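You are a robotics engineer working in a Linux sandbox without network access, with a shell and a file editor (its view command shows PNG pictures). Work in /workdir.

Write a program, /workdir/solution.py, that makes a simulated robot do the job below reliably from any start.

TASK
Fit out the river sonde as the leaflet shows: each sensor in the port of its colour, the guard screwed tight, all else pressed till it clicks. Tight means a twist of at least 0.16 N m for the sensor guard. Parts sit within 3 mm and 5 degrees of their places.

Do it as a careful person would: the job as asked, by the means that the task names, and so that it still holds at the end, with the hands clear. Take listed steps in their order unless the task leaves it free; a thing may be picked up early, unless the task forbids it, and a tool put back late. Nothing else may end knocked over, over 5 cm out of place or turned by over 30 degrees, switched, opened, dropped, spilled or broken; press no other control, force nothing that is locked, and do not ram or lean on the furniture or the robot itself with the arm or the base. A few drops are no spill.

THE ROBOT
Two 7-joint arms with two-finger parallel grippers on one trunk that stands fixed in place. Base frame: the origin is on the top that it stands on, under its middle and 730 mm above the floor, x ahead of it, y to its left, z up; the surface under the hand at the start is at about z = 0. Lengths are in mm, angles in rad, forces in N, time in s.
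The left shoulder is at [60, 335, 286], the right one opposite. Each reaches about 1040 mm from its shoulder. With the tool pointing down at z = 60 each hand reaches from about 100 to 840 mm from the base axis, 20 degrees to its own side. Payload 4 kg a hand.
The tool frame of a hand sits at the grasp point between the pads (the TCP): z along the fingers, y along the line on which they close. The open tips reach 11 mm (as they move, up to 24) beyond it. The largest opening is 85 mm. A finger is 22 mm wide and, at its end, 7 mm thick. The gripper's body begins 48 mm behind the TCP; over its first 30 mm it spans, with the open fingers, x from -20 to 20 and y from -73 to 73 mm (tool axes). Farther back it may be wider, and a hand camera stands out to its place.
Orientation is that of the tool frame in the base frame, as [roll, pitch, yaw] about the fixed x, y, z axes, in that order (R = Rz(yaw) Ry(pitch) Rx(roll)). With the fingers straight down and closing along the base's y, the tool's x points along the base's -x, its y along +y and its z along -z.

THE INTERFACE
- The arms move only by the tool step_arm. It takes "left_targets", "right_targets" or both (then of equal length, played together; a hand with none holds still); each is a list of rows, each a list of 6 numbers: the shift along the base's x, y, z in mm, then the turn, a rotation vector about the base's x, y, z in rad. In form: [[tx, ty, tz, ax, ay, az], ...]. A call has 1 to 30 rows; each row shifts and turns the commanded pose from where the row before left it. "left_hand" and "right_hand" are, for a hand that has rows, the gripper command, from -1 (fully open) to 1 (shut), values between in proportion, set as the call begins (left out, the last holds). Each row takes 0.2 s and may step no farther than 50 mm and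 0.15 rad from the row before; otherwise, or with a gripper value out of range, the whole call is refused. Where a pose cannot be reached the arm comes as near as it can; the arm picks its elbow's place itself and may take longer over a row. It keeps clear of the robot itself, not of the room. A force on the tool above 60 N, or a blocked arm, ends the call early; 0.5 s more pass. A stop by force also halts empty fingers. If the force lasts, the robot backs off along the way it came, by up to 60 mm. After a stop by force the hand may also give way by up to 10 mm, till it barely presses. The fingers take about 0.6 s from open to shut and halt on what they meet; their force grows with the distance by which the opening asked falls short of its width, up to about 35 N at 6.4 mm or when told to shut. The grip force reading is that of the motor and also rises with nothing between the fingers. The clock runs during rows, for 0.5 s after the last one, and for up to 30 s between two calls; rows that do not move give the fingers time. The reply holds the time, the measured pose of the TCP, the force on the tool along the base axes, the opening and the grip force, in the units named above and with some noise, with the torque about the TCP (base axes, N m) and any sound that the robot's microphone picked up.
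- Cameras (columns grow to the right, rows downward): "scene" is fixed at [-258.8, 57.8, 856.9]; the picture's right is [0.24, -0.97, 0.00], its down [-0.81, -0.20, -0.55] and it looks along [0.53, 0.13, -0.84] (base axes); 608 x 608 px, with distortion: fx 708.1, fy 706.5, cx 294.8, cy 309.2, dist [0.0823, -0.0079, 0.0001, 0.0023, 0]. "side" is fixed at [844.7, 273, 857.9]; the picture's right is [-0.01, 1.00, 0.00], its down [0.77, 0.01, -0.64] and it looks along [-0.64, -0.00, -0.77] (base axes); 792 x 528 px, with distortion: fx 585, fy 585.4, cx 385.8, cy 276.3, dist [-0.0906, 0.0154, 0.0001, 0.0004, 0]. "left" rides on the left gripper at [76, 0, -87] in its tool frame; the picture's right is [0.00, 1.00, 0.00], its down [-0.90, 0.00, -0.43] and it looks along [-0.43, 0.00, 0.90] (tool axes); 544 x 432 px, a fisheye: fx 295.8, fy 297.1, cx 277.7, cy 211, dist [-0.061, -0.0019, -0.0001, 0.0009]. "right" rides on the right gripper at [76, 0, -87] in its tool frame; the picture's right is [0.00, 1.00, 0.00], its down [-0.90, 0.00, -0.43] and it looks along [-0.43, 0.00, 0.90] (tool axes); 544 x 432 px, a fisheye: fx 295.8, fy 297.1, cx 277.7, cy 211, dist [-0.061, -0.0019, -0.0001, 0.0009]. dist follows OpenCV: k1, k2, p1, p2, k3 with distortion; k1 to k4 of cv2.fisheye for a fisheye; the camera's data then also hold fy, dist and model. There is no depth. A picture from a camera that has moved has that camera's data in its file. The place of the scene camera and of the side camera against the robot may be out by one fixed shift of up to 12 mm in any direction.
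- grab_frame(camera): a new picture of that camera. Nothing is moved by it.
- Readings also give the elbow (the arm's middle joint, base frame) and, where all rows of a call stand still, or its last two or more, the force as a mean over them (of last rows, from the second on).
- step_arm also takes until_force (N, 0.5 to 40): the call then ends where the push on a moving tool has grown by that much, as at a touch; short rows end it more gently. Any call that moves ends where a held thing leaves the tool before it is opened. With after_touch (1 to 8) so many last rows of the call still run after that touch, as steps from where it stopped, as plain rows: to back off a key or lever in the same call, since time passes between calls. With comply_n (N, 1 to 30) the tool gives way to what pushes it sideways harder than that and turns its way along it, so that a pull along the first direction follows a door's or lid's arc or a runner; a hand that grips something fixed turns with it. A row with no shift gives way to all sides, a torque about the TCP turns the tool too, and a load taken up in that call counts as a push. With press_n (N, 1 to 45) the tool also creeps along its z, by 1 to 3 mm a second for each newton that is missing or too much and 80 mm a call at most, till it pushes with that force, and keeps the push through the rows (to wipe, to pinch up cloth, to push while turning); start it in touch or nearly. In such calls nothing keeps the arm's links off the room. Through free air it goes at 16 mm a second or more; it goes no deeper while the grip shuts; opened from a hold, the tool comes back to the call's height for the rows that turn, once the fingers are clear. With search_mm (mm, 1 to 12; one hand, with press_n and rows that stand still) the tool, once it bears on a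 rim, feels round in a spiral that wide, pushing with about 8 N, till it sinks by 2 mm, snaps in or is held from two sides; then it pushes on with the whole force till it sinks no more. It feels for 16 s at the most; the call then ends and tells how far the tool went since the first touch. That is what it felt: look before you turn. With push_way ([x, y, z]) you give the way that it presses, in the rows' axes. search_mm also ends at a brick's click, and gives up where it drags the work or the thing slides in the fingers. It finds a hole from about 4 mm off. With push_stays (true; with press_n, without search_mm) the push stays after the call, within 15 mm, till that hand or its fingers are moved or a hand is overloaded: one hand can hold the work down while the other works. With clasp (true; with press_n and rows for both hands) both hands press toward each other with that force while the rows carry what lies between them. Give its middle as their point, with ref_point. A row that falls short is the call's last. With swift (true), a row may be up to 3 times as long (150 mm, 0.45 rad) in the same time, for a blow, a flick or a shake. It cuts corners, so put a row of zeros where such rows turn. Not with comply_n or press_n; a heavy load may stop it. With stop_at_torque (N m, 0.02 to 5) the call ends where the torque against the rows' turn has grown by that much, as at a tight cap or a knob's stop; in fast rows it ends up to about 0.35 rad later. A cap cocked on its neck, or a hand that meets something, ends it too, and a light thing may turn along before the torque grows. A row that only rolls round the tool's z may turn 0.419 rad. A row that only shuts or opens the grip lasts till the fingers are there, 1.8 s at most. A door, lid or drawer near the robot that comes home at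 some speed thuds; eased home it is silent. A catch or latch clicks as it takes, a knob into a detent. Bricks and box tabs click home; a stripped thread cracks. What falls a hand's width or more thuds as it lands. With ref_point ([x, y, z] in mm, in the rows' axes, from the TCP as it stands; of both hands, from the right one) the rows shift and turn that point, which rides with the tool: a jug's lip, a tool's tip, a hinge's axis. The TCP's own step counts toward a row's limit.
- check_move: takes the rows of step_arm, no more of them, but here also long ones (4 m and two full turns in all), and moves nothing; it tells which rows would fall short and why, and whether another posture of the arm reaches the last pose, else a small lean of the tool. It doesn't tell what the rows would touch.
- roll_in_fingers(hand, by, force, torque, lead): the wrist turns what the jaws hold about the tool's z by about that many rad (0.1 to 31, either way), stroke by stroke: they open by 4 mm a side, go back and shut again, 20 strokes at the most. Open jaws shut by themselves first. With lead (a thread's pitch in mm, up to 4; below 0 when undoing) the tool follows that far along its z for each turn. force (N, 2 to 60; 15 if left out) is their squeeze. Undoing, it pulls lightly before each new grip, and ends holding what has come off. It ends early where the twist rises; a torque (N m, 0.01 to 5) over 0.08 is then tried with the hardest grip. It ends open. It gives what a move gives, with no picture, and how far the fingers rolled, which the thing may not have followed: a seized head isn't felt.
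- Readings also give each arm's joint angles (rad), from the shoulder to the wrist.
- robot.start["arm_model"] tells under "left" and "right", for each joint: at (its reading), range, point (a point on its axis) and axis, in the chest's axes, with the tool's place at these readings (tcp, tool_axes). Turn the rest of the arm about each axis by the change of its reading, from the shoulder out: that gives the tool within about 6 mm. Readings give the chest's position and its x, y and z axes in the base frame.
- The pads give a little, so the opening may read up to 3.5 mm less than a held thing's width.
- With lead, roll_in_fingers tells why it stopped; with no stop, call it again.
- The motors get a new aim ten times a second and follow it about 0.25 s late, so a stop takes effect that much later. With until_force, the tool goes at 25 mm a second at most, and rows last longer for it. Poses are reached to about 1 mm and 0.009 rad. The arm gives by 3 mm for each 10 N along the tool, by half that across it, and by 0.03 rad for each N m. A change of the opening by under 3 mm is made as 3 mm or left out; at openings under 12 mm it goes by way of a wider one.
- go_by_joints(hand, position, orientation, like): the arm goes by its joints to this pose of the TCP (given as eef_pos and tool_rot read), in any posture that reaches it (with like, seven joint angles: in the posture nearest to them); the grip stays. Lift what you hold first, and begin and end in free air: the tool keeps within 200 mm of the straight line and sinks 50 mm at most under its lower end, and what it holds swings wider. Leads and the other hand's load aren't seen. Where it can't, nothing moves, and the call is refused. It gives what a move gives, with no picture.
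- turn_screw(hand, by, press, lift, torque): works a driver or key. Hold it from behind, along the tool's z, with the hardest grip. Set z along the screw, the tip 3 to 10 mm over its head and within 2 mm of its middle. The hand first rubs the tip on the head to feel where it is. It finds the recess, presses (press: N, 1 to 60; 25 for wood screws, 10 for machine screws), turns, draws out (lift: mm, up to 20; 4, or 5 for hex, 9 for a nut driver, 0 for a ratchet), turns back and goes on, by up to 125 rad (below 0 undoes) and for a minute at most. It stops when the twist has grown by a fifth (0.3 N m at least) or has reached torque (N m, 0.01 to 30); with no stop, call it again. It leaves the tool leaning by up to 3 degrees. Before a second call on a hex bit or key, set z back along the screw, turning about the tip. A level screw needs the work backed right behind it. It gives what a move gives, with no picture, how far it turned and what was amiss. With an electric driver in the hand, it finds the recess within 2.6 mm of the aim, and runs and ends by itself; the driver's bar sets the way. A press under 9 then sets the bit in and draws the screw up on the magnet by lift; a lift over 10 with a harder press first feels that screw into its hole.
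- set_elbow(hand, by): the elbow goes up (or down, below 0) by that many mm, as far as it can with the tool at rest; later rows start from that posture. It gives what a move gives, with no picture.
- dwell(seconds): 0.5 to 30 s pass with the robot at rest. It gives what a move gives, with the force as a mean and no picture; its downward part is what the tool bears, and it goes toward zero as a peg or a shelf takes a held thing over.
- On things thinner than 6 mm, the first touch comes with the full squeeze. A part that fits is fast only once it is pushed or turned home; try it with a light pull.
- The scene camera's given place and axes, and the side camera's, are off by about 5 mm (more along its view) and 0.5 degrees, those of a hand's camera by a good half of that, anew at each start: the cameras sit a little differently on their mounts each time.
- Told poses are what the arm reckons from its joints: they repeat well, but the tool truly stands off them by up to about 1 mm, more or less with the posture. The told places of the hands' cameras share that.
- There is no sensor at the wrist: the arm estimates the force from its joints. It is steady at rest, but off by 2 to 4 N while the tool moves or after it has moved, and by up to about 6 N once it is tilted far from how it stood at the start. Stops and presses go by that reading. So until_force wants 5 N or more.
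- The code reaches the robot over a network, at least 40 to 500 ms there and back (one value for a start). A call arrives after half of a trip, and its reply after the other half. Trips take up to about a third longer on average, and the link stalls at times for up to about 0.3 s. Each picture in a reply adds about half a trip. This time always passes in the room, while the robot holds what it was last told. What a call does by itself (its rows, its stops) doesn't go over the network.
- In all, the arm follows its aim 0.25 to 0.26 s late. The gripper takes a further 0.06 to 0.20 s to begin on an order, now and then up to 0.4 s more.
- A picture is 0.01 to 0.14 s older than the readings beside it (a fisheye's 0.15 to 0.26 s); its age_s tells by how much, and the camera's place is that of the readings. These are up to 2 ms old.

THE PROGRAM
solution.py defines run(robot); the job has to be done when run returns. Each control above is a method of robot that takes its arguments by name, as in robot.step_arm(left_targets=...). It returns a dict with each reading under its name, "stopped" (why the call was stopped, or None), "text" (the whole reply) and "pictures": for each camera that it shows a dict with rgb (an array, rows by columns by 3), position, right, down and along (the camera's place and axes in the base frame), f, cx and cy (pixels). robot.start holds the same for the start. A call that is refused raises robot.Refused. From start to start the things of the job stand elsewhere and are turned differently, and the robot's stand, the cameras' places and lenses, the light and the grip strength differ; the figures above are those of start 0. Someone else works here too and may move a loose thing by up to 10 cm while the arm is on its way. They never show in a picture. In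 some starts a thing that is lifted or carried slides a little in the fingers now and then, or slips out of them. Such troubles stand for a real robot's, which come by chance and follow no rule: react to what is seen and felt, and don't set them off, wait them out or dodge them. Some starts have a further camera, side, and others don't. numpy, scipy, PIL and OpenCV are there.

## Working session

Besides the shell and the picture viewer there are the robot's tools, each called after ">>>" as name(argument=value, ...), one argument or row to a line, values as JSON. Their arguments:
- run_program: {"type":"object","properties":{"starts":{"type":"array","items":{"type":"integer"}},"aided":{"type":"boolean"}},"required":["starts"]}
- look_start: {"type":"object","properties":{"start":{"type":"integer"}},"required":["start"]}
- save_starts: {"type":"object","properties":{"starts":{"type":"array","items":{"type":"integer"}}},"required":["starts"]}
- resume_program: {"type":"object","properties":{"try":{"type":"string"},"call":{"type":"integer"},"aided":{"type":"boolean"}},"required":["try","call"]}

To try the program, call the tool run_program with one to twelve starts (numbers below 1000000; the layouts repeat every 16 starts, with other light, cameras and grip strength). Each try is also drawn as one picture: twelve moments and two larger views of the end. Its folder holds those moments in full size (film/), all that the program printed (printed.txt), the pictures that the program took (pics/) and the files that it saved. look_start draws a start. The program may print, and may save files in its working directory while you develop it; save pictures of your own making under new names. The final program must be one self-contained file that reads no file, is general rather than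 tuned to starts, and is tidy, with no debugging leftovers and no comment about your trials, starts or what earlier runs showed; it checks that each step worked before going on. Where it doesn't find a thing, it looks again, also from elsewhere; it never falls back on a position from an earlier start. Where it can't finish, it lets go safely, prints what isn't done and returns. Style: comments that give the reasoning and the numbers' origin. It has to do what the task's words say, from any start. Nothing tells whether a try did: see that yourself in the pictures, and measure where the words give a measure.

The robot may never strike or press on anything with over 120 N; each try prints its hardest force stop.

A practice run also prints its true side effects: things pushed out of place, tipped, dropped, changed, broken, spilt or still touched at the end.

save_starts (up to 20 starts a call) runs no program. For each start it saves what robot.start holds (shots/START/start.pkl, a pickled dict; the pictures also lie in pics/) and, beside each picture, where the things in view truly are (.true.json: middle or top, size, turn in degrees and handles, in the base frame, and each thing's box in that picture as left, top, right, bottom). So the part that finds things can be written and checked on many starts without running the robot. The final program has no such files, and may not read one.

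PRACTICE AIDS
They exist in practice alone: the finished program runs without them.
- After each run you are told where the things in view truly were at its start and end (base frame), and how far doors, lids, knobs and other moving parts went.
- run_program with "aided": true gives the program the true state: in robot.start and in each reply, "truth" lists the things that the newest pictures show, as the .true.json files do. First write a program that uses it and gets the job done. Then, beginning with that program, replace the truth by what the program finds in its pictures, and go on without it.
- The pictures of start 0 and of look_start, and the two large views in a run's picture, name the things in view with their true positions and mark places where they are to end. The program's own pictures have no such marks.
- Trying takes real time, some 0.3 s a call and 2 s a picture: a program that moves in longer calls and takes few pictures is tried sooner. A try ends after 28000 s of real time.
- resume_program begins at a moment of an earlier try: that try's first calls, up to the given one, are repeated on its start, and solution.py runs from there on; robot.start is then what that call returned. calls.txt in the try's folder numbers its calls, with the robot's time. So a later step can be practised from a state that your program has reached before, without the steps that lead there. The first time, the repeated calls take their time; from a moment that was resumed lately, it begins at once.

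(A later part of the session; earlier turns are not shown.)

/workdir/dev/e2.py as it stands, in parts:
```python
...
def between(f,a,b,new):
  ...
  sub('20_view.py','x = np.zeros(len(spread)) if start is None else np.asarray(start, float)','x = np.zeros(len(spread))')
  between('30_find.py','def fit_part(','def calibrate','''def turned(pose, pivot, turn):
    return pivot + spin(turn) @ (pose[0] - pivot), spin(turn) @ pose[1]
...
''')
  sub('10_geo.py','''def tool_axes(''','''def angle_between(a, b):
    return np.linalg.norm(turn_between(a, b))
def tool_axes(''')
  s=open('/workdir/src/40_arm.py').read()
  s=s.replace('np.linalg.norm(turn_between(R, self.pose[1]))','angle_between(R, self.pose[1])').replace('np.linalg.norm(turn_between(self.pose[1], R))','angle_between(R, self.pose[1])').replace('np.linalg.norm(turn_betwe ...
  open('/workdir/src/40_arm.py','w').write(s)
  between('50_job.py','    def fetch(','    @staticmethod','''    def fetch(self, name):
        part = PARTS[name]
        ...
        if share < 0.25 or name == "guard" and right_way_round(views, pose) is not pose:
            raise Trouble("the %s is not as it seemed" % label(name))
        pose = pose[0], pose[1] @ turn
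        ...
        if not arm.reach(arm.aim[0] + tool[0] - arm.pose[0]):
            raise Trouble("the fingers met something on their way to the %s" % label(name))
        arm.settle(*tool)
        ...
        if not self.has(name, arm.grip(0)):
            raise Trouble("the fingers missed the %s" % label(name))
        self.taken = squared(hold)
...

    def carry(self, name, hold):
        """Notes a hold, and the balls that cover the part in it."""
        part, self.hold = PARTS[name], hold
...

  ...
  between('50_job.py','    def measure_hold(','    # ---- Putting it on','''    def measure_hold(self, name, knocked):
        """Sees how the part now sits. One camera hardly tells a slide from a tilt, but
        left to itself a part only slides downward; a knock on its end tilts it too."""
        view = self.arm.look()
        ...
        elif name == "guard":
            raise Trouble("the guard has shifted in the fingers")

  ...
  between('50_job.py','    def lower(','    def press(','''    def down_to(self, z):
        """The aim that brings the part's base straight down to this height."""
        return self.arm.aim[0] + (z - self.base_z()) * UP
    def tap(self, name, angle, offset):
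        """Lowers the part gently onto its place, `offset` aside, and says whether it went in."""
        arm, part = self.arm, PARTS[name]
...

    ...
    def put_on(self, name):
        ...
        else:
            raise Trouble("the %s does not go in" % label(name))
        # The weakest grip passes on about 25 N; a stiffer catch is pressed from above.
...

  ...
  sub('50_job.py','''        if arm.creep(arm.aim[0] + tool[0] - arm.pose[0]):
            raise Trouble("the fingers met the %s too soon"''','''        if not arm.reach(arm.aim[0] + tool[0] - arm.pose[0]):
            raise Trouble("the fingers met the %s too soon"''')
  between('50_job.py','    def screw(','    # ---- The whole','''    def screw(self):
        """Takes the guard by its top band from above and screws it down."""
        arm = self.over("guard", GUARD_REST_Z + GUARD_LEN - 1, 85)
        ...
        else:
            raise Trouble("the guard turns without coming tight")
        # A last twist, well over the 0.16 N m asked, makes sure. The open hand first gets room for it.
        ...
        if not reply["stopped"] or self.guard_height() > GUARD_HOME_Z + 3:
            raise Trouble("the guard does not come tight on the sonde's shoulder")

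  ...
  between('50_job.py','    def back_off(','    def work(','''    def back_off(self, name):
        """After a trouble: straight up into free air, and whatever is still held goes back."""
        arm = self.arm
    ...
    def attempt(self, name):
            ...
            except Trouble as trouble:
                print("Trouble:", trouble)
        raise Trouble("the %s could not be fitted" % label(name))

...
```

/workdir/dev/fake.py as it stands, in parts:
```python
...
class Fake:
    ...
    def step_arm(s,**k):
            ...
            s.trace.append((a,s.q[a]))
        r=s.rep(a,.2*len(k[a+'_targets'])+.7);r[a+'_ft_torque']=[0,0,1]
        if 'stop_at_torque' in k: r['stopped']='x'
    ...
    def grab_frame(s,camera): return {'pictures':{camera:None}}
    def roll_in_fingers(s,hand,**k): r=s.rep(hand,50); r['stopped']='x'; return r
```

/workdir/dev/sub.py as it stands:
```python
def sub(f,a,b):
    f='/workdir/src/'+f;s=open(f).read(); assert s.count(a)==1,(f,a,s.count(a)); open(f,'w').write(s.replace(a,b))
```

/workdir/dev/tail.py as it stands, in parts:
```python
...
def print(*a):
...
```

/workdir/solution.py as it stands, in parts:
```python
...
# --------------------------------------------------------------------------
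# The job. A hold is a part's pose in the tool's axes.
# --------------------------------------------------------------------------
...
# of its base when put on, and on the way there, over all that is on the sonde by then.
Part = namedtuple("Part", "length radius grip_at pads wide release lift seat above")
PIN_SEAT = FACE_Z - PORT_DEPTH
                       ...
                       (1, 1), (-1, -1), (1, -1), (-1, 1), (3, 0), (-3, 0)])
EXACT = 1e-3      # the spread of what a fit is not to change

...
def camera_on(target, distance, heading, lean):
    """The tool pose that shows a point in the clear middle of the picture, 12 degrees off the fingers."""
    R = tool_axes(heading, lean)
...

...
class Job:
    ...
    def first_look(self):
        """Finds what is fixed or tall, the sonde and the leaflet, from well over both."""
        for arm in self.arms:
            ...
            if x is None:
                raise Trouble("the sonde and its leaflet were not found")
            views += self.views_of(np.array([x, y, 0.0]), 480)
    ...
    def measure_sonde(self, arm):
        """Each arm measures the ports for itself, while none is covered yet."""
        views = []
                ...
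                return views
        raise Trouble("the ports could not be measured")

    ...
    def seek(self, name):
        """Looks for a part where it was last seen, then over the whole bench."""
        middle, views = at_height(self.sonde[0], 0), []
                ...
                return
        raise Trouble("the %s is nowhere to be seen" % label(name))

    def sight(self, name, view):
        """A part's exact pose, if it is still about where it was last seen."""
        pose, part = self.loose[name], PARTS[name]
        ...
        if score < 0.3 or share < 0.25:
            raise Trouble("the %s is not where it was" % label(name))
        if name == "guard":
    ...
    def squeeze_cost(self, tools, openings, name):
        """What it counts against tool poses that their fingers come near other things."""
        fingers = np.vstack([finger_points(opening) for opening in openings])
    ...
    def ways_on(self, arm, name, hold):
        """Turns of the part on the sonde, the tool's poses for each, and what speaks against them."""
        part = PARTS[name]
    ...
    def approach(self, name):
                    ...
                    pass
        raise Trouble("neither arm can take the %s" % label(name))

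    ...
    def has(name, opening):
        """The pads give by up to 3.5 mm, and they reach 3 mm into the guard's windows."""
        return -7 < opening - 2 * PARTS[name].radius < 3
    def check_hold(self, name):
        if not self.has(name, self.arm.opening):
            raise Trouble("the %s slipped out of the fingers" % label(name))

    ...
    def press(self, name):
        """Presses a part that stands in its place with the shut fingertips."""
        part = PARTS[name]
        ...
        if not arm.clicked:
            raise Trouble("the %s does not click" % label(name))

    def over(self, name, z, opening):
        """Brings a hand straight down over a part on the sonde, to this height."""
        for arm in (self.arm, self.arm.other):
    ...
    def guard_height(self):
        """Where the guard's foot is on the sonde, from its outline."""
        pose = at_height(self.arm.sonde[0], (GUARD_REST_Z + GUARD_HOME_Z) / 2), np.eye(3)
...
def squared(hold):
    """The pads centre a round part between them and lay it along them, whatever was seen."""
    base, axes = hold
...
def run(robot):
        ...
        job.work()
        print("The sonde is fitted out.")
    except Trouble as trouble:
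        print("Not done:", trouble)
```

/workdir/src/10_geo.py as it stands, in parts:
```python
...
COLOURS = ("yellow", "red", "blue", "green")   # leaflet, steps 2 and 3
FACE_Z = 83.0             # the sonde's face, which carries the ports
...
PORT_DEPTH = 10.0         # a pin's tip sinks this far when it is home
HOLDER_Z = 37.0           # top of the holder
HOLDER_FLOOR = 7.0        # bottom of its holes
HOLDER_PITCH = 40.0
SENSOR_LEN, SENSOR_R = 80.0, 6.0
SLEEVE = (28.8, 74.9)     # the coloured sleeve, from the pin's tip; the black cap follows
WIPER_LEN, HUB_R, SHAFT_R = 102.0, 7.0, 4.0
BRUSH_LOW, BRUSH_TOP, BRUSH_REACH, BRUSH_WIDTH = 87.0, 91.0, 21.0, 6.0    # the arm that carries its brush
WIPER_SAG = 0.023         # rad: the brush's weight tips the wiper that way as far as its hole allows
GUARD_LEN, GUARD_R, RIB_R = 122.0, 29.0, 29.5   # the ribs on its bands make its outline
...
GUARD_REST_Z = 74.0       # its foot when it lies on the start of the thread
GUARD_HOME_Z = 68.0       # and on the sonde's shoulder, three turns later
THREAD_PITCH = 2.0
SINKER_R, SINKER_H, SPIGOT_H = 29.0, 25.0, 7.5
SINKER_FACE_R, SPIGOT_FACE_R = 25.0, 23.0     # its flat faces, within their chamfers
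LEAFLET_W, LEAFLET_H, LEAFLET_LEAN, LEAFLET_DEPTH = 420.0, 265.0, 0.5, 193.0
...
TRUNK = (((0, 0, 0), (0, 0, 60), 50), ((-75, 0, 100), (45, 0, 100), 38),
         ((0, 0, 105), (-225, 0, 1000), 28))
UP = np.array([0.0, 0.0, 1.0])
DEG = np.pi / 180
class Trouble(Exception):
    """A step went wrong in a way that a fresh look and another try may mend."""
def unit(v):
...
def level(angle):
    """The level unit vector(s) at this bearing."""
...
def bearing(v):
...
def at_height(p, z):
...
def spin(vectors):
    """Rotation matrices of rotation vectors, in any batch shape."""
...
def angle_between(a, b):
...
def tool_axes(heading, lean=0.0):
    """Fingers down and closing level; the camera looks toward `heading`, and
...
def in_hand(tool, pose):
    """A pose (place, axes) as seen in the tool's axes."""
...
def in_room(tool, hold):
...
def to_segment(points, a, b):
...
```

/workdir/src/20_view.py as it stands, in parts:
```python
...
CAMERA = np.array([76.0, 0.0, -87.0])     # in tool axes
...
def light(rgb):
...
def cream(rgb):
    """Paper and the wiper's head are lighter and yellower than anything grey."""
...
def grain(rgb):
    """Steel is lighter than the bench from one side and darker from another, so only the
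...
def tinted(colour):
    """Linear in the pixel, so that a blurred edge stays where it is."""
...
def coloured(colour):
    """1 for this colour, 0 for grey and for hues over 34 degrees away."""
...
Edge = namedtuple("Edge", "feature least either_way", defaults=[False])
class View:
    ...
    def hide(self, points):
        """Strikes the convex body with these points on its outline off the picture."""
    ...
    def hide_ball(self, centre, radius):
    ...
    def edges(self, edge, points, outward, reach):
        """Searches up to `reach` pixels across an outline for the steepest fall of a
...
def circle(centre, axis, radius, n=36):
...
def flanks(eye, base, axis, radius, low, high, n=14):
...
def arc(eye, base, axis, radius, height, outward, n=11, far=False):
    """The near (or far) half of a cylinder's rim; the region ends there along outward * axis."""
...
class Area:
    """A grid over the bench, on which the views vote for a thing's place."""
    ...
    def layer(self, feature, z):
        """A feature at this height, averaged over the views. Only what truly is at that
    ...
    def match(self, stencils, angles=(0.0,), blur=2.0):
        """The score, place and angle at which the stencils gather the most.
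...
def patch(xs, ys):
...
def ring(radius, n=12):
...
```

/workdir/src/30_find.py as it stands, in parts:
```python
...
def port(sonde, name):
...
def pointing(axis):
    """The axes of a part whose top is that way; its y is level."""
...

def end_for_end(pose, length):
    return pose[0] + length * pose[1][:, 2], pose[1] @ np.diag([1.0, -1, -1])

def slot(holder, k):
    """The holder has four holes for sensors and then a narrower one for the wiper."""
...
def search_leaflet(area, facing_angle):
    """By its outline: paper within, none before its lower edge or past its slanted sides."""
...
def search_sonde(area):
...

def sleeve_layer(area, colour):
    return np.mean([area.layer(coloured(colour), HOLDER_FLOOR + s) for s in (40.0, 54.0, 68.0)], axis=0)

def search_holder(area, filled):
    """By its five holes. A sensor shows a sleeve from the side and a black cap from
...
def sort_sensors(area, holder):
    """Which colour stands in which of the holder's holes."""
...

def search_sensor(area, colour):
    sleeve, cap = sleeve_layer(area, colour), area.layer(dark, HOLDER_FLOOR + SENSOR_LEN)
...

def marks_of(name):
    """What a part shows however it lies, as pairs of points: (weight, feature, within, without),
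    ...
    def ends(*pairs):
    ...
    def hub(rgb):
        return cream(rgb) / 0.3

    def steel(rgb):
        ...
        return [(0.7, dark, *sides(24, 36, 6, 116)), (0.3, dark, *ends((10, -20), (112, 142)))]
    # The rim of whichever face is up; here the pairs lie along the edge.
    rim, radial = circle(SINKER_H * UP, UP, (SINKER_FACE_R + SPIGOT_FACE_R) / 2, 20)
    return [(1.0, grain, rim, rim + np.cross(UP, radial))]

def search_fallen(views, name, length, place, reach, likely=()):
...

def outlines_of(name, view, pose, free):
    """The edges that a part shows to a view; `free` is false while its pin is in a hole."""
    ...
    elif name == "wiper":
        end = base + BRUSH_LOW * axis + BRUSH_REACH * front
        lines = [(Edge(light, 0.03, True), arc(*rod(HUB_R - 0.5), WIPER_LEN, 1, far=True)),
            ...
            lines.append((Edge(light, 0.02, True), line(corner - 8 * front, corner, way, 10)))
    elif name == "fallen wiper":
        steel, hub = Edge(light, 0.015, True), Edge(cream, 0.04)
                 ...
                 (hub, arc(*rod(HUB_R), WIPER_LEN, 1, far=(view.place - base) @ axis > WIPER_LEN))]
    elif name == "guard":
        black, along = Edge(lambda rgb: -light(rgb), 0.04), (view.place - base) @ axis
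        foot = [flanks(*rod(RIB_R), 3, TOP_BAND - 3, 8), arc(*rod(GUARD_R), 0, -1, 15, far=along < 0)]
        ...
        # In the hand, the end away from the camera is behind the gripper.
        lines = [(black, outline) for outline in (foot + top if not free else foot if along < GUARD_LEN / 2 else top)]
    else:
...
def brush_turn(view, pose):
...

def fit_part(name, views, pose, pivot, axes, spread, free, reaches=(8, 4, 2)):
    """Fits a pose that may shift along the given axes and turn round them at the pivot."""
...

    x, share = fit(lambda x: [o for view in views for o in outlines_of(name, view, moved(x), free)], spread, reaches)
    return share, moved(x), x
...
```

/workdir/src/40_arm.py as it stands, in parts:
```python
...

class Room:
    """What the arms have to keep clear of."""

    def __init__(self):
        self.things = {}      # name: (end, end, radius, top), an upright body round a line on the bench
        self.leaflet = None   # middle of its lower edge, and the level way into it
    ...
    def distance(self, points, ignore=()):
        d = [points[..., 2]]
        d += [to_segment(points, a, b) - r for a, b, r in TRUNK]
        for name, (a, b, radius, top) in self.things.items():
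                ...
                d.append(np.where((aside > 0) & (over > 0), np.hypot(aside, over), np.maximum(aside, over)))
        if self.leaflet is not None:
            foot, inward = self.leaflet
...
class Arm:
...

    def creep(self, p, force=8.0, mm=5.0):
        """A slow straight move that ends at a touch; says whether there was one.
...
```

View /workdir/dev/o.png

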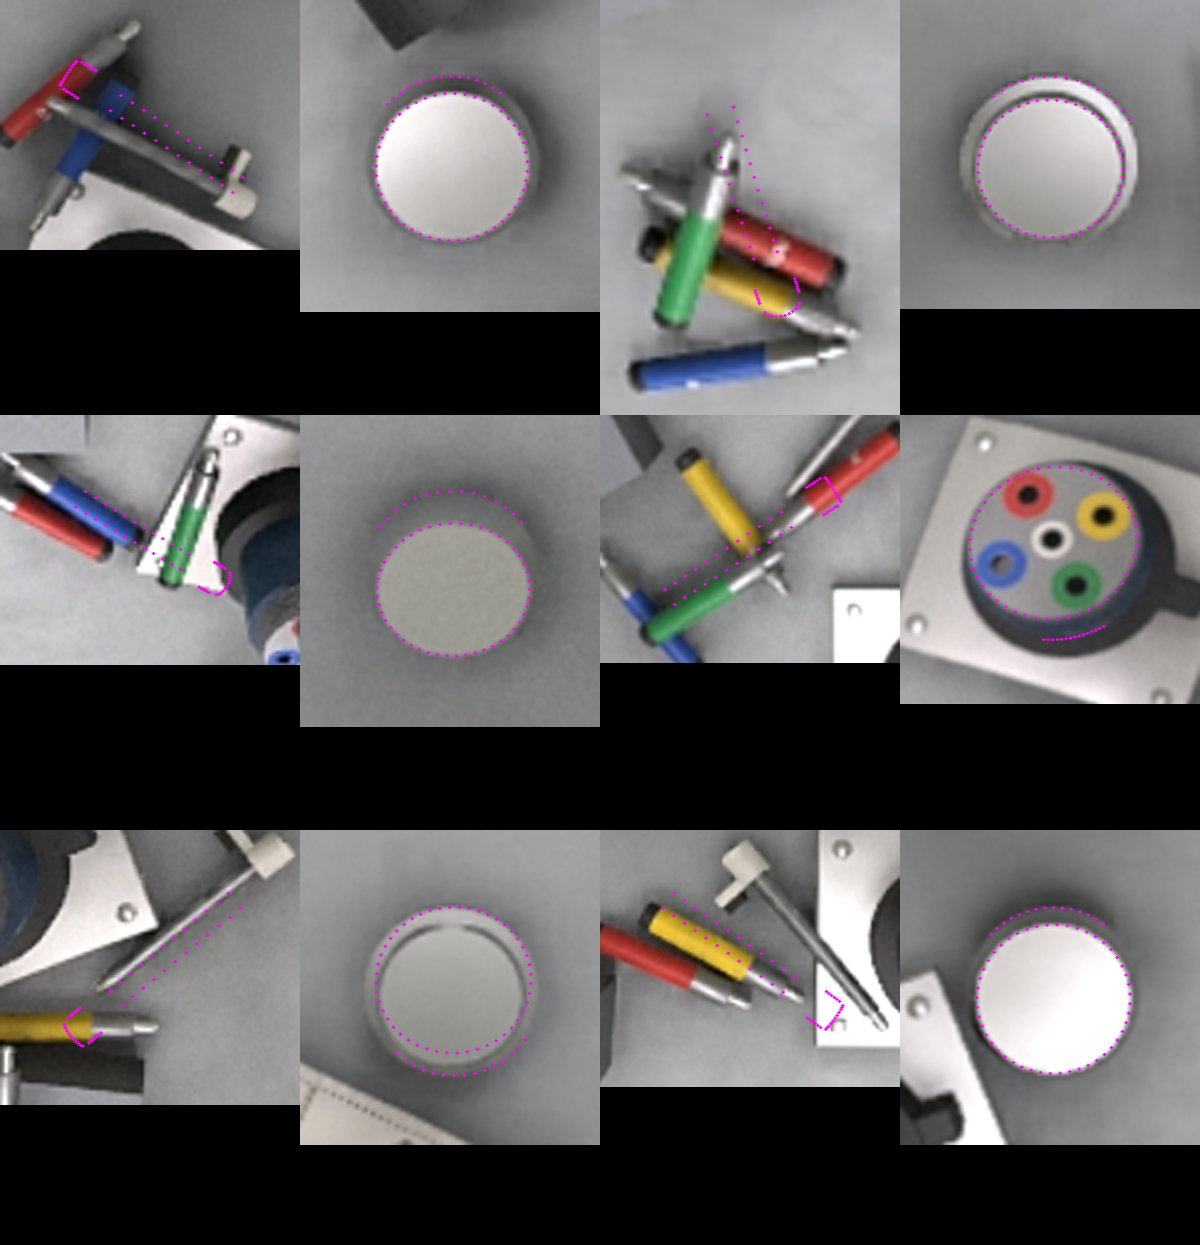

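```bash
cd /workdir/dev && python3 - <<'E'
from e2 import between
from sub import sub
# ---- sizes
sub('10_geo.py','''HOLDER_Z = 37.0           # top of the holder
''','''PLATE_Z, PLATE_HALF = 12.0, (48.5, 58.0)   # the plate under the sonde
CLAMP_R, CLAMP_Z, LUG_REACH = 38.0, 40.0, 52.0
HOLDER_Z, HOLDER_HALF = 37.0, (98.0, 22.0)
''')
sub('10_geo.py','''HOLDER_FLOOR = 7.0        # bottom of its holes''','''HOLDER_FLOOR = 7.0        # bottom of the holder's holes''')
sub('10_geo.py','''WIPER_SAG = 0.023 ''','''WIPER_SLOPE = 0.039       # rad: lying, it rests on its hub and on its thinner pin
WIPER_SAG = 0.023 ''')
# ---- room
sub('40_arm.py','''class Room:
    """What the arms have to keep clear of."""
''','''# An upright body: a rectangle on the bench, grown by a radius, and its height.
Body = namedtuple("Body", "middle angle half radius top")


class Room:
    """What the arms have to keep clear of."""
''')
sub('40_arm.py','''        self.things = {}      # name: (end, end, radius, top), an upright body round a line on the bench''','''        self.things = {}      # bodies by name''')
between('40_arm.py','''        d = [points[..., 2]]
''','''        if self.leaflet is not None:''','''        d = [to_segment(points, a, b) - r for a, b, r in TRUNK] + [points[..., 2]] * ("bench" not in ignore)
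        for name, body in self.things.items():
            if name not in ignore:
                beyond = np.abs((points - body.middle) @ spin(UP * body.angle)[:, :2]) - body.half
                aside = np.linalg.norm(np.maximum(beyond, 0), axis=-1) + np.minimum(beyond.max(-1), 0) - body.radius
                over = points[..., 2] - body.top
                d.append(np.where((aside > 0) & (over > 0), np.hypot(aside, over), np.maximum(aside, over)))
''')
sub('40_arm.py','''    def creep(self, p, force''','''    def glide(self, poses):
        """Slow straight moves through the poses."""
        if self.step(rows_along(*dense([self.aim] + poses, 10, 0.08)) + STILL)["stopped"]:
            raise Trouble("the %s arm met something" % self.side)

    def creep(self, p, force''')
# ---- finding
between('30_find.py','def sleeve_layer(','def search_holder(','''def sleeve_layer(area, colour, z=HOLDER_FLOOR):
    return np.mean([area.layer(coloured(colour), z + s) for s in (40.0, 54.0, 68.0)], axis=0)


''')
between('30_find.py','def search_sensor(','def marks_of(','''def search_sensor(area, colour, z):
    """Upright, with its base at this height."""
    sleeve, cap = sleeve_layer(area, colour, z), area.layer(dark, z + SENSOR_LEN)
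    score, place, _ = area.match([(sleeve, (ring(4), 0.7)), (cap, (ring(4), 0.3), (ring(9), -0.3))], blur=1)
    return score, (place + z * UP, np.eye(3))


def search_wiper(area, z):
    """Upright: a cream disc with a cream arm, and grey beside them."""
    hub, brush = (np.clip(area.layer(cream, z + s), -0.2, 0.7) for s in (WIPER_LEN, BRUSH_TOP))
    stencils = [(hub, (ring(4.5), 0.7), (ring(10), -0.7)),
                (brush, (patch(range(10, 21), [-1, 1]), 0.5), (patch(range(10, 21), [-6, 6]), -0.5))]
    score, place, angle = area.match(stencils, np.arange(-180, 180, 6) * DEG, blur=1)
    axes = spin(UP * angle) @ spin([0, WIPER_SAG, 0])
    return score, (place + (z + WIPER_LEN) * UP - WIPER_LEN * axes[:, 2], axes)


def search_guard(area):
    """Lying on the bench: a black oblong with light all round. Its ends are told apart later."""
    along, aside = np.arange(-56, 57, 4), np.arange(-24, 25, 4)
    stencil = (area.layer(dark, GUARD_R), (patch(along, aside), 1), (patch(along, [-39, -35, 35, 39]), -0.8),
               (patch([-80, -74, 74, 80], aside), -0.4))
    score, middle, angle = area.match([stencil], np.arange(0, 180, 6) * DEG)
    return score, (middle + GUARD_R * UP - GUARD_LEN / 2 * level(angle), pointing(level(angle)))


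def search_sinker(area):
    """Upright on the bench: edges square to the radius, all round its face."""
    ways, rim = area.layer(grain, SINKER_H), ring(SINKER_FACE_R, 72)
    double = level(2 * bearing(rim.T))
    score, middle, _ = area.match([(ways[..., k].copy(), (rim, double[:, k])) for k in (0, 1)], blur=1.5)
    return score, (middle, np.eye(3))


''')
sub('30_find.py','''        return cream(rgb) / 0.3
''','''        return (np.log(rgb.min(-1) + 0.05) + 3 * np.clip(rgb[..., 0] - rgb[..., 2], -0.1, 0.1)) / 0.3
''')
sub('30_find.py','''    # The rim of whichever face is up; here the pairs lie along the edge.
    rim, radial = circle(SINKER_H * UP, UP, (SINKER_FACE_R + SPIGOT_FACE_R) / 2, 20)
    return [(1.0, grain, rim, rim + np.cross(UP, radial))]''','''    # The rim of whichever face is up, with the pairs along the edge; a black ring is the guard's or the clamp's.
    rim, radial = circle(SINKER_H * UP, UP, (SINKER_FACE_R + SPIGOT_FACE_R) / 2, 20)
    return [(1.0, grain, rim, rim + np.cross(UP, radial)), (-0.5, dark, (rim + 3 * radial)[::3], SINKER_H * UP[None])]''')
between('30_find.py','def outlines_of(','''        end = base + BRUSH_LOW''','''def outlines_of(name, view, pose, held):
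    """The edges that a part shows to a view."""
    base, (front, side, axis) = pose[0], pose[1].T
    along = (view.place - base) @ axis

    def rod(radius):
        return view.place, base, axis, radius

    if name in COLOURS:
        free = held or not upright(pose)      # else the holder hides the start of its sleeve
        sleeve, low = Edge(tinted(name), 0.015), SLEEVE[0] if free else HOLDER_Z - HOLDER_FLOOR + 4
        lines = [(sleeve, flanks(*rod(SENSOR_R), low + 2, SLEEVE[1] - 2)), (sleeve, arc(*rod(SENSOR_R), SLEEVE[1], 1))]
        lines += [(sleeve, arc(*rod(SENSOR_R), low, -1))] * free
    elif name == "wiper" and (along < BRUSH_LOW or not upright(pose)):
        steel, hub = Edge(light, 0.015, True), Edge(cream, 0.04)
        lines = [(steel, flanks(*rod(SHAFT_R), 14, 78, 12)), (hub, arc(*rod(HUB_R), BRUSH_LOW, -1, far=along < BRUSH_LOW))]
        if not held:
            lines += [(hub, flanks(*rod(HUB_R), BRUSH_TOP + 2, WIPER_LEN - 2, 6)),
                      (hub, arc(*rod(HUB_R), WIPER_LEN, 1, far=along > WIPER_LEN))]
    elif name == "wiper":
''')
between('30_find.py','''    elif name == "fallen wiper":''','''    elif name == "guard":
        black''','')
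sub('30_find.py','''black, along = Edge(lambda rgb: -light(rgb), 0.04), (view.place - base) @ axis''','''black = Edge(lambda rgb: -light(rgb), 0.04)''')
sub('30_find.py','(foot + top if not free else','(foot + top if not held else')
sub('30_find.py','spread, free, reaches=(8, 4, 2)):','spread, reaches, held=False):')
sub('30_find.py','moved(x), free)]','moved(x), held)]')
sub('30_find.py','''def end_for_end(pose, length):
''','''def upright(pose):
    return bool(pose[1][2, 2] > 0.8)


def along_part(pose, mm):
    return pose[0] + mm * pose[1][:, 2]


def end_for_end(pose, length):
''')
sub('30_find.py','return pose[0] + length * pose[1][:, 2], pose[1] @ np.diag','return along_part(pose, length), pose[1] @ np.diag')
E
cat > ../src/50_job.py <<'E'


# --------------------------------------------------------------------------
# Parts and grips. A hold is a part's pose in the tool's axes.
# --------------------------------------------------------------------------
# length, radius; where along it the pads take it and how far beyond the TCP that point then is;
# the openings before the grip and after letting go; the lift that frees it; the height
# of its base when put on, and on the way there, over all that is on the sonde by then.
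Part = namedtuple("Part", "length radius grip_at pads wide release lift seat above")
PIN_SEAT = FACE_Z - PORT_DEPTH
GUARD_TOP_Z = GUARD_HOME_Z + GUARD_LEN
PARTS = {colour: Part(SENSOR_LEN, SENSOR_R, 68, 13, 32, 24, 120, PIN_SEAT, 180) for colour in COLOURS}
PARTS["wiper"] = Part(WIPER_LEN, HUB_R, 96, 13, 36, 30, 120, PIN_SEAT, 180)
PARTS["guard"] = Part(GUARD_LEN, GUARD_R, 61, 4, 85, 85, 150, GUARD_REST_Z, 205)
PARTS["sinker"] = Part(SINKER_H, SINKER_R, 16, 14.5, 85, 80, 110, GUARD_TOP_Z - SPIGOT_H, 230)
# How little it is liked, the hold, the width between the pads and the opening before it.
Grip = namedtuple("Grip", "dislike hold width wide")
HOVER = 80.0      # the look before a grip is taken this far over it, clear of the tallest neighbour
FINGERTIPS = 24.0  # beyond the TCP when shut
# To be turned over, the sinker is held by its middle, this far beyond the TCP. The tool can then
# lean through a right angle, between these limits, with fingers and camera clear of the bench.
TUMBLE_AT, TUMBLE_LEANS = 16.0, np.linspace(-50, 40, 7) * DEG
# A hole takes a pin that is up to 1.4 mm off. After a miss the aim goes round in steps of
# 1.6 mm, first toward and from the camera, which is the way that it judges worst.
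TAPS = 1.6 * np.array([(0, 0), (0, 0), (1, 0), (-1, 0), (0, 1), (0, -1), (2, 0), (-2, 0),
                       (1, 1), (-1, -1), (1, -1), (-1, 1), (3, 0), (-3, 0)])
EXACT = 1e-3      # the spread of what a fit is not to change


def label(name):
    return name + " sensor" if name in COLOURS else name


def tips_at(opening):
    """The fingertips draw back as they open."""
    return np.interp(opening, [30, 58, 85], [FINGERTIPS, 19.5, 11])


def finger_points(opening):
    """Points on the fingers, which are 22 mm wide and 7 thick."""
    return np.array([(x, side * (opening / 2 + y), tips_at(opening) - z) for x in np.linspace(-11, 11, 5)
                     for side in (1, -1) for y in (0, 7) for z in (0, 8, 16, 24, 38)])


def tool_for(pose, hold):
    R = pose[1] @ hold[1].T
    return pose[0] - R @ hold[0], R


def raised(pose, mm):
    return pose[0] + mm * UP, pose[1]


def backed(pose, mm):
    return pose[0] - mm * pose[1][:, 2], pose[1]


def camera_on(target, distance, heading, lean):
    """The tool pose that shows a point in the clear middle of the picture, 12 degrees off the fingers."""
    R = tool_axes(heading, lean)
    return target - R @ (CAMERA + distance * np.array([-np.sin(12 * DEG), 0, np.cos(12 * DEG)])), R


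def usual_grips(name):
    """The ways to take a part as it is laid out. The tool may lean, which widens the arm's reach,
    and may stand off a sensor's middle, which keeps the fingers off its neighbours on the sonde."""
    part = PARTS[name]
    if name == "guard":
        # It lies when taken and stands when put on. With the camera toward the foot and
        # the fingers leaning that way too, the hand then stays over all loose things.
        ways = [(lean, 0, shift) for lean in (75, 60, 87) for shift in (0, -6, 6)]
    else:
        ways = [(lean, x, 0) for lean in (0, 15, -15, 30, -30) for x in ((0, 4, -4, 7, -7) if name in COLOURS else (0,))]
    for lean, x, shift in ways:
        # The brush points at the camera but for half a side of the sixteen-sided hub:
        # pads that take it by two corners let it roll.
        axes = tool_axes(np.pi * 17 / 16 if name == "wiper" else 0.0, lean * DEG).T
        hold = np.array([x, 0, part.pads]) - (part.grip_at + shift) * axes[:, 2], axes
        yield Grip(abs(abs(lean) - ways[0][0]) / 50 + abs(x) / 40 + abs(shift) / 20, hold, 2 * part.radius, part.wide)


def fallen_grips(name):
    """The ways to take a sinker that is upside down, or a sensor or the wiper that lies."""
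    def lying_rod(dislike, lean, corner_at, radius):
        # The fingers' lowest corner is this far along the rod and stays 1.5 mm over what that lies on.
        axes = tool_axes(0.0, lean * DEG).T
        base = np.array([-11, 0, FINGERTIPS]) - corner_at * axes[:, 2] - (radius - 1.5) * axes[:, 0]
        return Grip(dislike, (base, axes), 2 * radius, 2 * radius + 12)

    if name == "sinker":
        for lean in (0, 20, -20, -40):
            axes = tool_axes(0.0, lean * DEG).T
            hold = end_for_end((TUMBLE_AT * UP - SINKER_H / 2 * axes[:, 2], axes), SINKER_H)
            yield Grip(abs(lean) / 50, hold, 2 * SINKER_R, 85)
    elif name == "wiper":
        # By the hub, past the brush's arm; or by the shaft, which only serves to move it.
        yield lying_rod(0, 88, BRUSH_TOP + 24, HUB_R)
        yield from (lying_rod(0.5, 88, corner_at, SHAFT_R) for corner_at in (40, 58, 76))
    elif name in COLOURS:
        yield from (lying_rod((88 - lean) / 100, lean, 73, SENSOR_R) for lean in (88, 75, 60, 45, 30))
        yield from (lying_rod(1, 88, corner_at, SENSOR_R) for corner_at in (36, 54, 92))
        # Against a wall there is no room for a finger beside it, but there is at its ends.
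        for x in (0, 8, -8):
            base = np.array([x, -SENSOR_LEN / 2, tips_at(SENSOR_LEN) - SENSOR_R + 1.5])
            yield Grip(1.5, (base, np.array([[0, 1, 0], [0, 0, 1], [1, 0, 0.0]])), SENSOR_LEN, 85)


def from_above(hold):
    return hold[1][2, 2] < -0.7


def squared(hold):
    """The pads centre a round part between them and lay it along them, whatever was seen."""
    base, axes = hold
    axis = unit(axes[:, 2] * [1, 0, 1])
    return base * [1, 0, 1], spin(np.cross(axes[:, 2], axis)) @ axes


def at_rest(name, middle, axis, support=0.0):
    """The pose of a part that rests on a level support, as near to this middle and axis as can be."""
    part = PARTS[name]
    if name == "sinker":
        axis, z = np.sign(axis[2]) * UP, SINKER_H / 2
    else:
        slope = WIPER_SLOPE * (name == "wiper")
        axis, z = unit(level(bearing(axis)) + slope * UP), part.radius - slope * (BRUSH_LOW - WIPER_LEN / 2)
    return at_height(middle, support + z) - part.length / 2 * axis, pointing(axis)


def settled(name, pose):
    """A fit is good to about 3 mm and 3 degrees. A part that is nearly
    upright, or nearly at rest on something level, is taken to be just that."""
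    middle, axis = along_part(pose, PARTS[name].length / 2), pose[1][:, 2]
    for support in (0.0, PLATE_Z, HOLDER_Z):
        rest = at_rest(name, middle, axis, support)
        if abs(along_part(rest, PARTS[name].length / 2)[2] - middle[2]) < 4.5 and rest[1][:, 2] @ axis > np.cos(5 * DEG):
            return rest
    axis = UP if axis[2] > np.cos(5 * DEG) else axis
    return middle - PARTS[name].length / 2 * axis, pointing(axis)


def tumbling(middle, heading, z, leans):
    """The tool's poses as it leans round the sinker's middle at this height."""
    return [(at_height(middle, z) - TUMBLE_AT * R[:, 2], R) for R in (tool_axes(heading, lean) for lean in leans)]


# --------------------------------------------------------------------------
# The job.
# --------------------------------------------------------------------------
class Job:
    def __init__(self, robot):
        self.room, readings = Room(), dict(robot.start)
        self.arms = right, left = [Arm(robot, side, self.room, readings) for side in ("right", "left")]
        right.other, left.other = left, right
        self.arm = right          # the one at work; the other is parked meanwhile
        self.views = []           # from the last look round
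        self.sonde = None
        self.holder, self.slots = None, []
        self.loose = {}           # the poses of the loose parts, as far as they are known
        self.last_seen = {}       # the places at which to look for them first
        self.astray = set()       # the parts that have been in a hand, and so may now lie anyhow
        self.misses = []          # tool poses at which the last tries at a grip failed
        self.grip = None          # on the part in the hand, with the hold as it was at first
        self.hold = None          # as it is now
        self.source = None        # the pose in which that part was found
        self.placed, self.done = [], []

    # ---- Looking round ----------------------------------------------------

    def use(self, arm):
        arm.other.park()
        self.arm = arm

    def look_at(self, arm, target, distance, leans=(0, 15, -15), unlike=()):
        """A picture of a point, with nothing in the way and from a side other than those of the given views."""
        self.use(arm)
        tools = [camera_on(target, distance, heading * DEG, lean * DEG) for lean in leans for heading in range(0, 360, 20)]
        rays = np.array([unit(p + R @ CAMERA - target) for p, R in tools])[:, None] * np.arange(25, distance, 15)[:, None]
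        hidden = (self.room.distance(target + rays) < 3).any(-1)
        extra = [0.2 * (k // 18) + sum(max(R[:, 1] @ view.tool[1][:, 1] + 0.3, 0) for view in unlike)
                 for k, (_, R) in enumerate(tools)]
        arm.go_to_best([[tool] for tool in tools], extra + 2.0 * hidden, opening=85, load=OPEN_FINGERS)
        return arm.look()

    def views_of(self, target, distance=380, count=2, leans=(0, 15, -15)):
        """More pictures of a point, by the arm on its side or else by the other."""
        views = []
        for arm in sorted(self.arms, key=lambda arm: np.linalg.norm(arm.chain.shoulder - target)
                          - 150 * (arm is self.arm)):
            try:
                while len(views) < count:
                    views.append(self.masked(self.look_at(arm, target, distance, leans, unlike=views)))
            except Trouble:
                pass
        return views

    def masked(self, view):
        """The view with the trunk and the leaflet's drawings struck off it."""
        for a, b, radius in TRUNK:
            for centre in np.linspace(a, b, int(np.linalg.norm(np.subtract(b, a)) / radius) + 2):
                view.hide_ball(centre, radius + 8)
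        if self.room.leaflet is not None:
            foot, inward = self.room.leaflet
            slope = np.linspace(-4, LEAFLET_H + 5, 8)[:, None] * (UP + LEAFLET_LEAN * inward)
            strips = np.linspace(-1, 1, 11)[:, None] * (LEAFLET_W / 2 + 6) * np.cross(UP, inward)
            for a, b in zip(strips, strips[1:]):
                view.hide(foot + np.vstack([slope + a, slope + b]))
        return view

    def first_look(self):
        """Finds what is fixed or tall, the sonde and the leaflet, from well over both."""
        for arm in self.arms:
            arm.move(at_height(arm.aim[0], max(arm.aim[0][2], LEAFLET_H + 85)), opening=85)
        # The cameras face each other across the space that both arms can reach.
        lookouts = [camera_on(np.array([260, y, 0.0]), 450, heading * DEG, -10 * DEG)
                    for y, heading in ((-175, 90), (265, -90))]
        waiting = dict(zip(self.arms, lookouts))
        for arm in self.arms * 2:
            if arm in waiting and arm.by_joints(arm.chain.posture(*waiting[arm])):
                del waiting[arm]
        views = [self.masked(arm.look()) for arm in self.arms]
        for x, y in ((300, 0), (350, 200), (350, -200), (450, 0), (None, None)):
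            score, sonde = search_sonde(Area(views))
            if score > 0.3:
                score, leaflet = search_leaflet(Area(views, cell=4), sonde[1])
                if score > 0.45:
                    break
            if x is None:
                raise Trouble("the sonde and its leaflet were not found")
            views += self.views_of(np.array([x, y, 0.0]), 480)
        self.room.leaflet, self.room.bench = leaflet, (sonde[0], level(sonde[1]))
        self.note_sonde(sonde)
        return views

    def note_sonde(self, sonde):
        self.sonde = middle, angle = sonde
        self.room.things.update(
            sonde=Body(middle, angle, 0, GUARD_R, FACE_Z), plate=Body(middle, angle, PLATE_HALF, 0, PLATE_Z),
            clamp=Body(middle, angle, 0, CLAMP_R, CLAMP_Z),
            lug=Body(middle - LUG_REACH / 2 * level(angle + np.pi / 2), angle, (9, LUG_REACH / 2), 0, CLAMP_Z))

    def measure_sonde(self, arm):
        """Each arm measures the ports for itself, while none is covered yet."""
        views = []
        for _ in range(3):
            for distance, leans in ((280, (0, -15)), (175, (0, 15)), (175, (0, 15)), (175, (25, 10))):
                views.append(self.look_at(arm, self.sonde[0], distance, leans, unlike=views[-3:]))
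            arm.mount = np.zeros(6)
            score, sonde = search_sonde(Area(views[-4:], self.sonde[0][:2], 20, 25, cell=1))
            if score > 0.25 and calibrate(arm, views[-4:], sonde) > 0.7:
                self.note_sonde(arm.sonde)
                return views
        raise Trouble("the ports could not be measured")

    def note(self, name, pose):
        part, axis = PARTS[name], pose[1][:, 2]
        base, top = pose[0], along_part(pose, part.length)
        if name == "wiper" and upright(pose):
            top = top + (BRUSH_REACH - HUB_R) * pose[1][:, 0]
        height = max(base[2], top[2]) + part.radius * np.hypot(axis[0], axis[1])
        # Rounded ends, set in a little, cover square ones well enough.
        half = max(np.linalg.norm((top - base)[:2]) / 2 - 0.6 * part.radius * np.hypot(axis[0], axis[1]), 0)
        self.room.things[name] = Body((base + top) / 2, bearing(top - base), (half, 0), part.radius, height)
        if name not in self.placed:
            self.loose[name], self.last_seen[name] = pose, at_height(base + top, 0) / 2

    def take_stock(self, views):
        """Notes the parts that these views show as they were laid out."""
        self.views = [self.masked(view) for view in views]
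        area = Area(self.views)
        area.free &= np.linalg.norm((area.points - self.sonde[0])[..., :2], axis=-1) > 35
        score, holder = search_holder(area, [name not in self.astray for name in self.slots] or [True] * 5)
        if score > 0.4:
            self.holder, self.slots = holder, self.slots or sort_sensors(area, holder) + ["wiper"]
            self.room.things["holder"] = Body(*holder, HOLDER_HALF, 0, HOLDER_Z)
            for k, name in enumerate(self.slots):
                if name not in self.astray:
                    self.note(name, (slot(holder, k), spin(UP * (holder[1] + np.pi / 2))))
        for name, search in (("guard", search_guard), ("sinker", search_sinker)):
            if name not in self.astray:
                score, pose = search(area)
                print("stock", name, round(score, 2), pose[0].round())
                if score > 0.36:
                    self.note(name, right_way_round(views, pose) if name == "guard" else pose)

    def seek(self, name):
        """Looks for a part where it was last seen, then over the whole bench."""
        middle, views = at_height(self.sonde[0], 0), []
        places = [self.last_seen[name]] if name in self.last_seen else []
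        places += [middle + [x, y, 0] for x, y in ((0, 0), (0, -260), (0, 260), (160, 60), (-130, 0))]
        for place in places:
            new = self.views_of(place, count=3 if name in self.astray else 2)
            views += new
            if new:
                self.take_stock(views)
                if name in self.astray:
                    self.find_fallen(name, new, place)
            if name in self.loose or name in self.placed:
                return
        raise Trouble("the %s is nowhere to be seen" % label(name))

    def find_fallen(self, name, views, place):
        """Takes a close look at up to three things round this place that may be the part."""
        part, seat = PARTS[name], self.seat(self.arm, name, 0.0)
        holes = [seat]
        if name in COLOURS:
            holes += [self.seat(self.arm, colour, 0.0) for colour in COLOURS]
            holes += [(slot(self.holder, k), np.eye(3)) for k in range(4)]
        for _ in range(3):
            score, pose = search_fallen(views, name, part.length, place, 220, holes)
            middle = along_part(pose, part.length / 2)
            print("far", name, round(score, 2), middle.round())
            if score < 0.4:
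                return
            close = self.views_of(middle, 210, 3, (25, 10))
            if len(close) > 1:
                _, pose = search_fallen(close, name, part.length, middle, 25, [pose] + holes)
                guesses = [pose]
                if name == "sinker":
                    guesses.append(at_rest(name, along_part(pose, SINKER_H / 2), UP))
                    guesses += [end_for_end(guess, SINKER_H) for guess in guesses]
                fits = [fit_part(name, close, guess, along_part(guess, part.length / 2), guess[1],
                                 [3, 3, 3, 5 * DEG, 5 * DEG, EXACT], (12, 6, 3, 2) if name == "guard" else (4, 3, 2))
                        for guess in guesses]
                share, pose, _ = max(fits, key=lambda f: f[0])
                print("near", name, np.round([f[0] for f in fits], 2), along_part(pose, part.length / 2).round(1), pose[1][:, 2].round(2))
                if share > 0.55:
                    pose = settled(name, right_way_round(close, pose) if name == "guard" else pose)
                    if name != "wiper" and upright(pose) and np.linalg.norm(pose[0] - seat[0]) < 4.5:
                        self.placed.append(name)      # it has dropped into its place
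                    return self.note(name, pose)
            for view in views:
                view.hide_ball(middle, 35)

    def sight(self, name, view):
        """A part's exact pose, if it is still about where it was last seen."""
        pose, part, score = self.loose[name], PARTS[name], 1.0
        middle = along_part(pose, part.length / 2)
        area = Area([view], middle[:2], 18, part.length if name == "guard" else 32, cell=2 if name == "guard" else 1)
        if name == "wiper" and upright(pose):
            score, pose = search_wiper(area, pose[0][2])
        elif name == "guard" and name not in self.astray:
            score, pose = search_guard(area)
        elif name in COLOURS and upright(pose) or name not in self.astray:
            # A round part keeps the turn that it was given, as the plan goes by that.
            score, found = search_sensor(area, name, pose[0][2]) if name in COLOURS else search_sinker(area)
            pose = found[0], pose[1]
        share, pose = self.refit(name, view, pose, 6, (20, 10, 4, 2) if name == "guard" else (6, 3, 2))
        print("sight", name, round(score, 2), round(share, 2), pose[0].round(1))
        if score < 0.3 or share < LEAST_SHARE.get(name, 0.25):
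            raise Trouble("the %s is not where it was" % label(name))
        if name == "guard" and not upright(pose):
            pose = right_way_round([view], pose)
        self.note(name, pose)
        return pose

    @staticmethod
    def refit(name, view, pose, spread, reaches):
        """One view tells a part's place and turn, given its height and slope."""
        return fit_part(name, [view], pose, along_part(pose, PARTS[name].grip_at), np.eye(3),
                        [spread, spread, EXACT, EXACT, EXACT, 0.12], reaches)[:2]

    # ---- Taking a part ----------------------------------------------------

    def squeeze_cost(self, tools, openings, name, slack=0.0):
        """What it counts against tool poses that their fingers come near other things."""
        fingers = np.vstack([finger_points(opening) for opening in openings])
        points = np.array([p + fingers @ R.T for p, R in tools])
        gap = self.room.distance(points, ignore=(name, "bench")).min(-1) + slack
        return np.where((gap > 1.2) & (points[..., 2].min(-1) > 0), np.clip(5 - gap, 0, None) / 4, np.inf)

    def seat(self, arm, name, angle):
        return at_height(port(arm.sonde, name), PARTS[name].seat), spin(UP * (arm.sonde[1] + angle))

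    def ways_on(self, arm, name, hold):
        """Turns of the part on the sonde, the tool's poses for each, and what speaks against them."""
        part = PARTS[name]
        angles = [0.0] if name == "wiper" and from_above(hold) else np.arange(0, 360, 15) * DEG
        tools = [tool_for(self.seat(arm, name, angle), hold) for angle in angles]
        options = [[raised(tool, part.above - part.seat), tool, backed(tool, 70)] for tool in tools]
        return angles, options, self.squeeze_cost(tools, [part.release], name)

    def takings(self, arm, name, poses, direct):
        """The ways for an arm to take the part in any of these poses and, if `direct`, to
        put it on as it is then held: (cost, index of the pose, grip, the tool's poses, extra cost)."""
        part, ways = PARTS[name], []
        # The room is known to a few millimetres only: where the part lies, there is room.
        points = np.linspace(poses[0][0], along_part(poses[0], part.length), 12)[1:]
        slack = np.clip(min(part.radius, 6) - self.room.distance(points, (name, "bench")).min(), 0, 4) * (not upright(poses[0]))
        for grip in usual_grips(name) if name == "guard" or upright(poses[0]) else fallen_grips(name):
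            tools = [tool_for(pose, grip.hold) for pose in poses]
            slopes = np.abs([R[2, 1] for _, R in tools])
            extra = (grip.dislike + np.where(slopes < 0.3, 2 * slopes, np.inf)
                     + self.squeeze_cost(tools, (grip.wide, grip.width), name, slack)
                     + self.squeeze_cost([raised(tool, HOVER) for tool in tools], [85], name)
                     + [2 * sum(np.linalg.norm(p - q) < 6 and abs(R[:, 1] @ S[:, 1]) > 0.9 for q, S in self.misses)
                        for p, R in tools])
            if direct and np.isfinite(extra).any():
                _, options, against = self.ways_on(arm, name, grip.hold)
                extra += (arm.rate(options, ignore=(name,))[0] + against).min()
            ways += [(k, grip, [raised(tool, HOVER), tool, raised(tool, part.lift)], extra[k])
                     for k, tool in enumerate(tools) if np.isfinite(extra[k])]
        costs = arm.rate([way[2] for way in ways], ignore=(name,))[0] if ways else []
        return [(cost + way[3], *way) for cost, way in zip(costs, ways) if np.isfinite(cost)]

    def approach(self, name):
        """Picks an arm and a grip and goes over the part. Returns the grip, the turn of a round
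        part, and whether it can go straight on from there or has to be set aside first."""
        pose = self.loose[name]
        turns = spin(np.arange(0, 1 if name == "wiper" and upright(pose) else 360, 15)[:, None] * DEG * UP)
        for direct in (True, False):
            plans = [(arm, self.takings(arm, name, [(pose[0], pose[1] @ turn) for turn in turns], direct)) for arm in self.arms]
            for arm, ways in sorted((plan for plan in plans if plan[1]),
                                    key=lambda plan: min(way[0] for way in plan[1]) + 0.4 * (plan[0] is not self.arm)):
                _, indices, grips, options, extra = zip(*ways)
                try:
                    self.use(arm)
                    k = arm.go_to_best(options, np.array(extra), opening=85, ignore=(name,))
                    return grips[k], turns[indices[k]], direct
                except Trouble:
                    pass
        raise Trouble("neither arm can take the %s" % label(name))

    def fetch(self, name):
        """Takes a part and lifts it; says whether it can go straight on."""
        for _ in range(4):
            grip, turn, direct = self.approach(name)
            arm, planned, views = self.arm, self.loose[name], [self.arm.look()]
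            pose = self.sight(name, views[0])
            # The plan leaves each joint at least 3 degrees.
            if angle_between(planned[1], pose[1]) < 3 * DEG and np.linalg.norm(pose[0] - planned[0]) < 15:
                break
        tool = tool_for((pose[0], pose[1] @ turn), grip.hold)
        # Someone may move it until the last moment, and a closer look is a better one.
        arm.move(*raised(tool, 55 if name == "guard" else 38), opening=grip.wide)
        views.append(arm.look())
        share, pose = self.refit(name, views[1], pose, 2, (4, 3, 2))
        print("close", name, arm.side, round(share, 2), direct, round(grip.dislike, 2), grip.width)
        if share < LEAST_SHARE.get(name, 0.25) or name == "guard" and not upright(pose) and right_way_round(views, pose) is not pose:
            raise Trouble("the %s is not as it seemed" % label(name))
        pose = pose[0], pose[1] @ turn
        tool = tool_for(pose, grip.hold)
        self.misses.append(tool)
        arm.settle(at_height(tool[0], arm.pose[0][2]), tool[1])
        if not arm.reach(arm.aim[0] + tool[0] - arm.pose[0]):
            raise Trouble("the fingers met something on their way to the %s" % label(name))
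        arm.settle(*tool)
        hold = in_hand(arm.pose, pose)
        self.source, self.grip = pose, grip._replace(hold=hold if grip.width == SENSOR_LEN else squared(hold))
        arm.grip(0)
        if not self.holding():
            raise Trouble("the fingers missed the %s" % label(name))
        self.carry(name, self.grip.hold)
        self.astray.add(name)
        del self.loose[name], self.room.things[name], self.misses[:]
        arm.move(arm.aim[0] + PARTS[name].lift * UP, mm=15)
        self.check_hold(name)
        return direct

    def carry(self, name, hold):
        """Notes a hold, and the balls that cover the part in it."""
        part, self.hold = PARTS[name], hold
        inset = min(0.8 * part.radius, part.length / 2)
        along = np.linspace(inset, part.length - inset, int(part.length / part.radius) + 1)[:, None]
        self.arm.load = np.c_[along_part(hold, along), np.full(len(along), part.radius + 4)]

    def holding(self):
        """The pads give by up to 3.5 mm, and they reach 3 mm into the guard's windows."""
        return -7 < self.arm.opening - self.grip.width < 3

    def check_hold(self, name):
        if not self.holding():
            raise Trouble("the %s slipped out of the fingers" % label(name))

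    def measure_hold(self, name, knocked):
        """Sees how the part now sits. One camera hardly tells a slide from a tilt, but
        left to itself a part only slides downward; a knock on its end tilts it too."""
        view = self.arm.look()
        self.check_hold(name)
        pose, (tcp, tool) = in_room(view.tool, self.grip.hold), view.tool
        axes = np.array([np.cross(tool[:, 1], pose[1][:, 2]), tool[:, 1], pose[1][:, 2]]).T
        pads = tcp + PARTS[name].pads * tool[:, 2]
        pivot = pads + (pose[0] - pads) @ axes[:, 0] * axes[:, 0]
        brush = name == "wiper" and from_above(self.hold)
        if name == "guard":
            # It was lifted lying, so down was across it, and a pad may sit in a window.
            spread, reaches = [3, 1.5, 3, EXACT, 5 * DEG, EXACT], (16, 8, 4, 2)
        elif upright(self.source):
            spread, reaches = [0.3, 0.4, 3, EXACT, (5 if knocked else 1) * DEG, 0.3 if brush else EXACT], (5, 3, 2)
        else:
            spread, reaches = [1, 0.4, 3, EXACT, 3 * DEG, EXACT], (8, 4, 2)
        fits = []
        for slide in (0, -4, 4, -8, 8):
            guess = pose[0] + slide * axes[:, 2], pose[1]
            if brush:
                guess = guess[0], pose[1] @ spin(UP * brush_turn(view, guess))
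            share, found, x = fit_part(name, [view], guess, pivot, axes, spread, reaches, held=True)
            fits.append((share - 0.01 * abs(slide + x[2]), found, x + [0, 0, slide, 0, 0, 0]))
        share, found, x = max(fits, key=lambda f: f[0])
        print("hold", name, round(share, 2), x[:3].round(1), (x[3:] / DEG).round(1))
        if share > 0.25:
            hold = in_hand(view.tool, found)
            self.carry(name, hold if name == "guard" else squared(hold))
        elif name == "guard":
            raise Trouble("the guard has shifted in the fingers")

    # ---- Setting it down --------------------------------------------------

    def set_down(self, name, poses, against=0.0, then=lambda tool: []):
        """Lowers the held part into the handiest of these poses, from which the tool can go on as `then` says."""
        arm, lift, tools = self.arm, PARTS[name].lift, [tool_for(pose, self.hold) for pose in poses]
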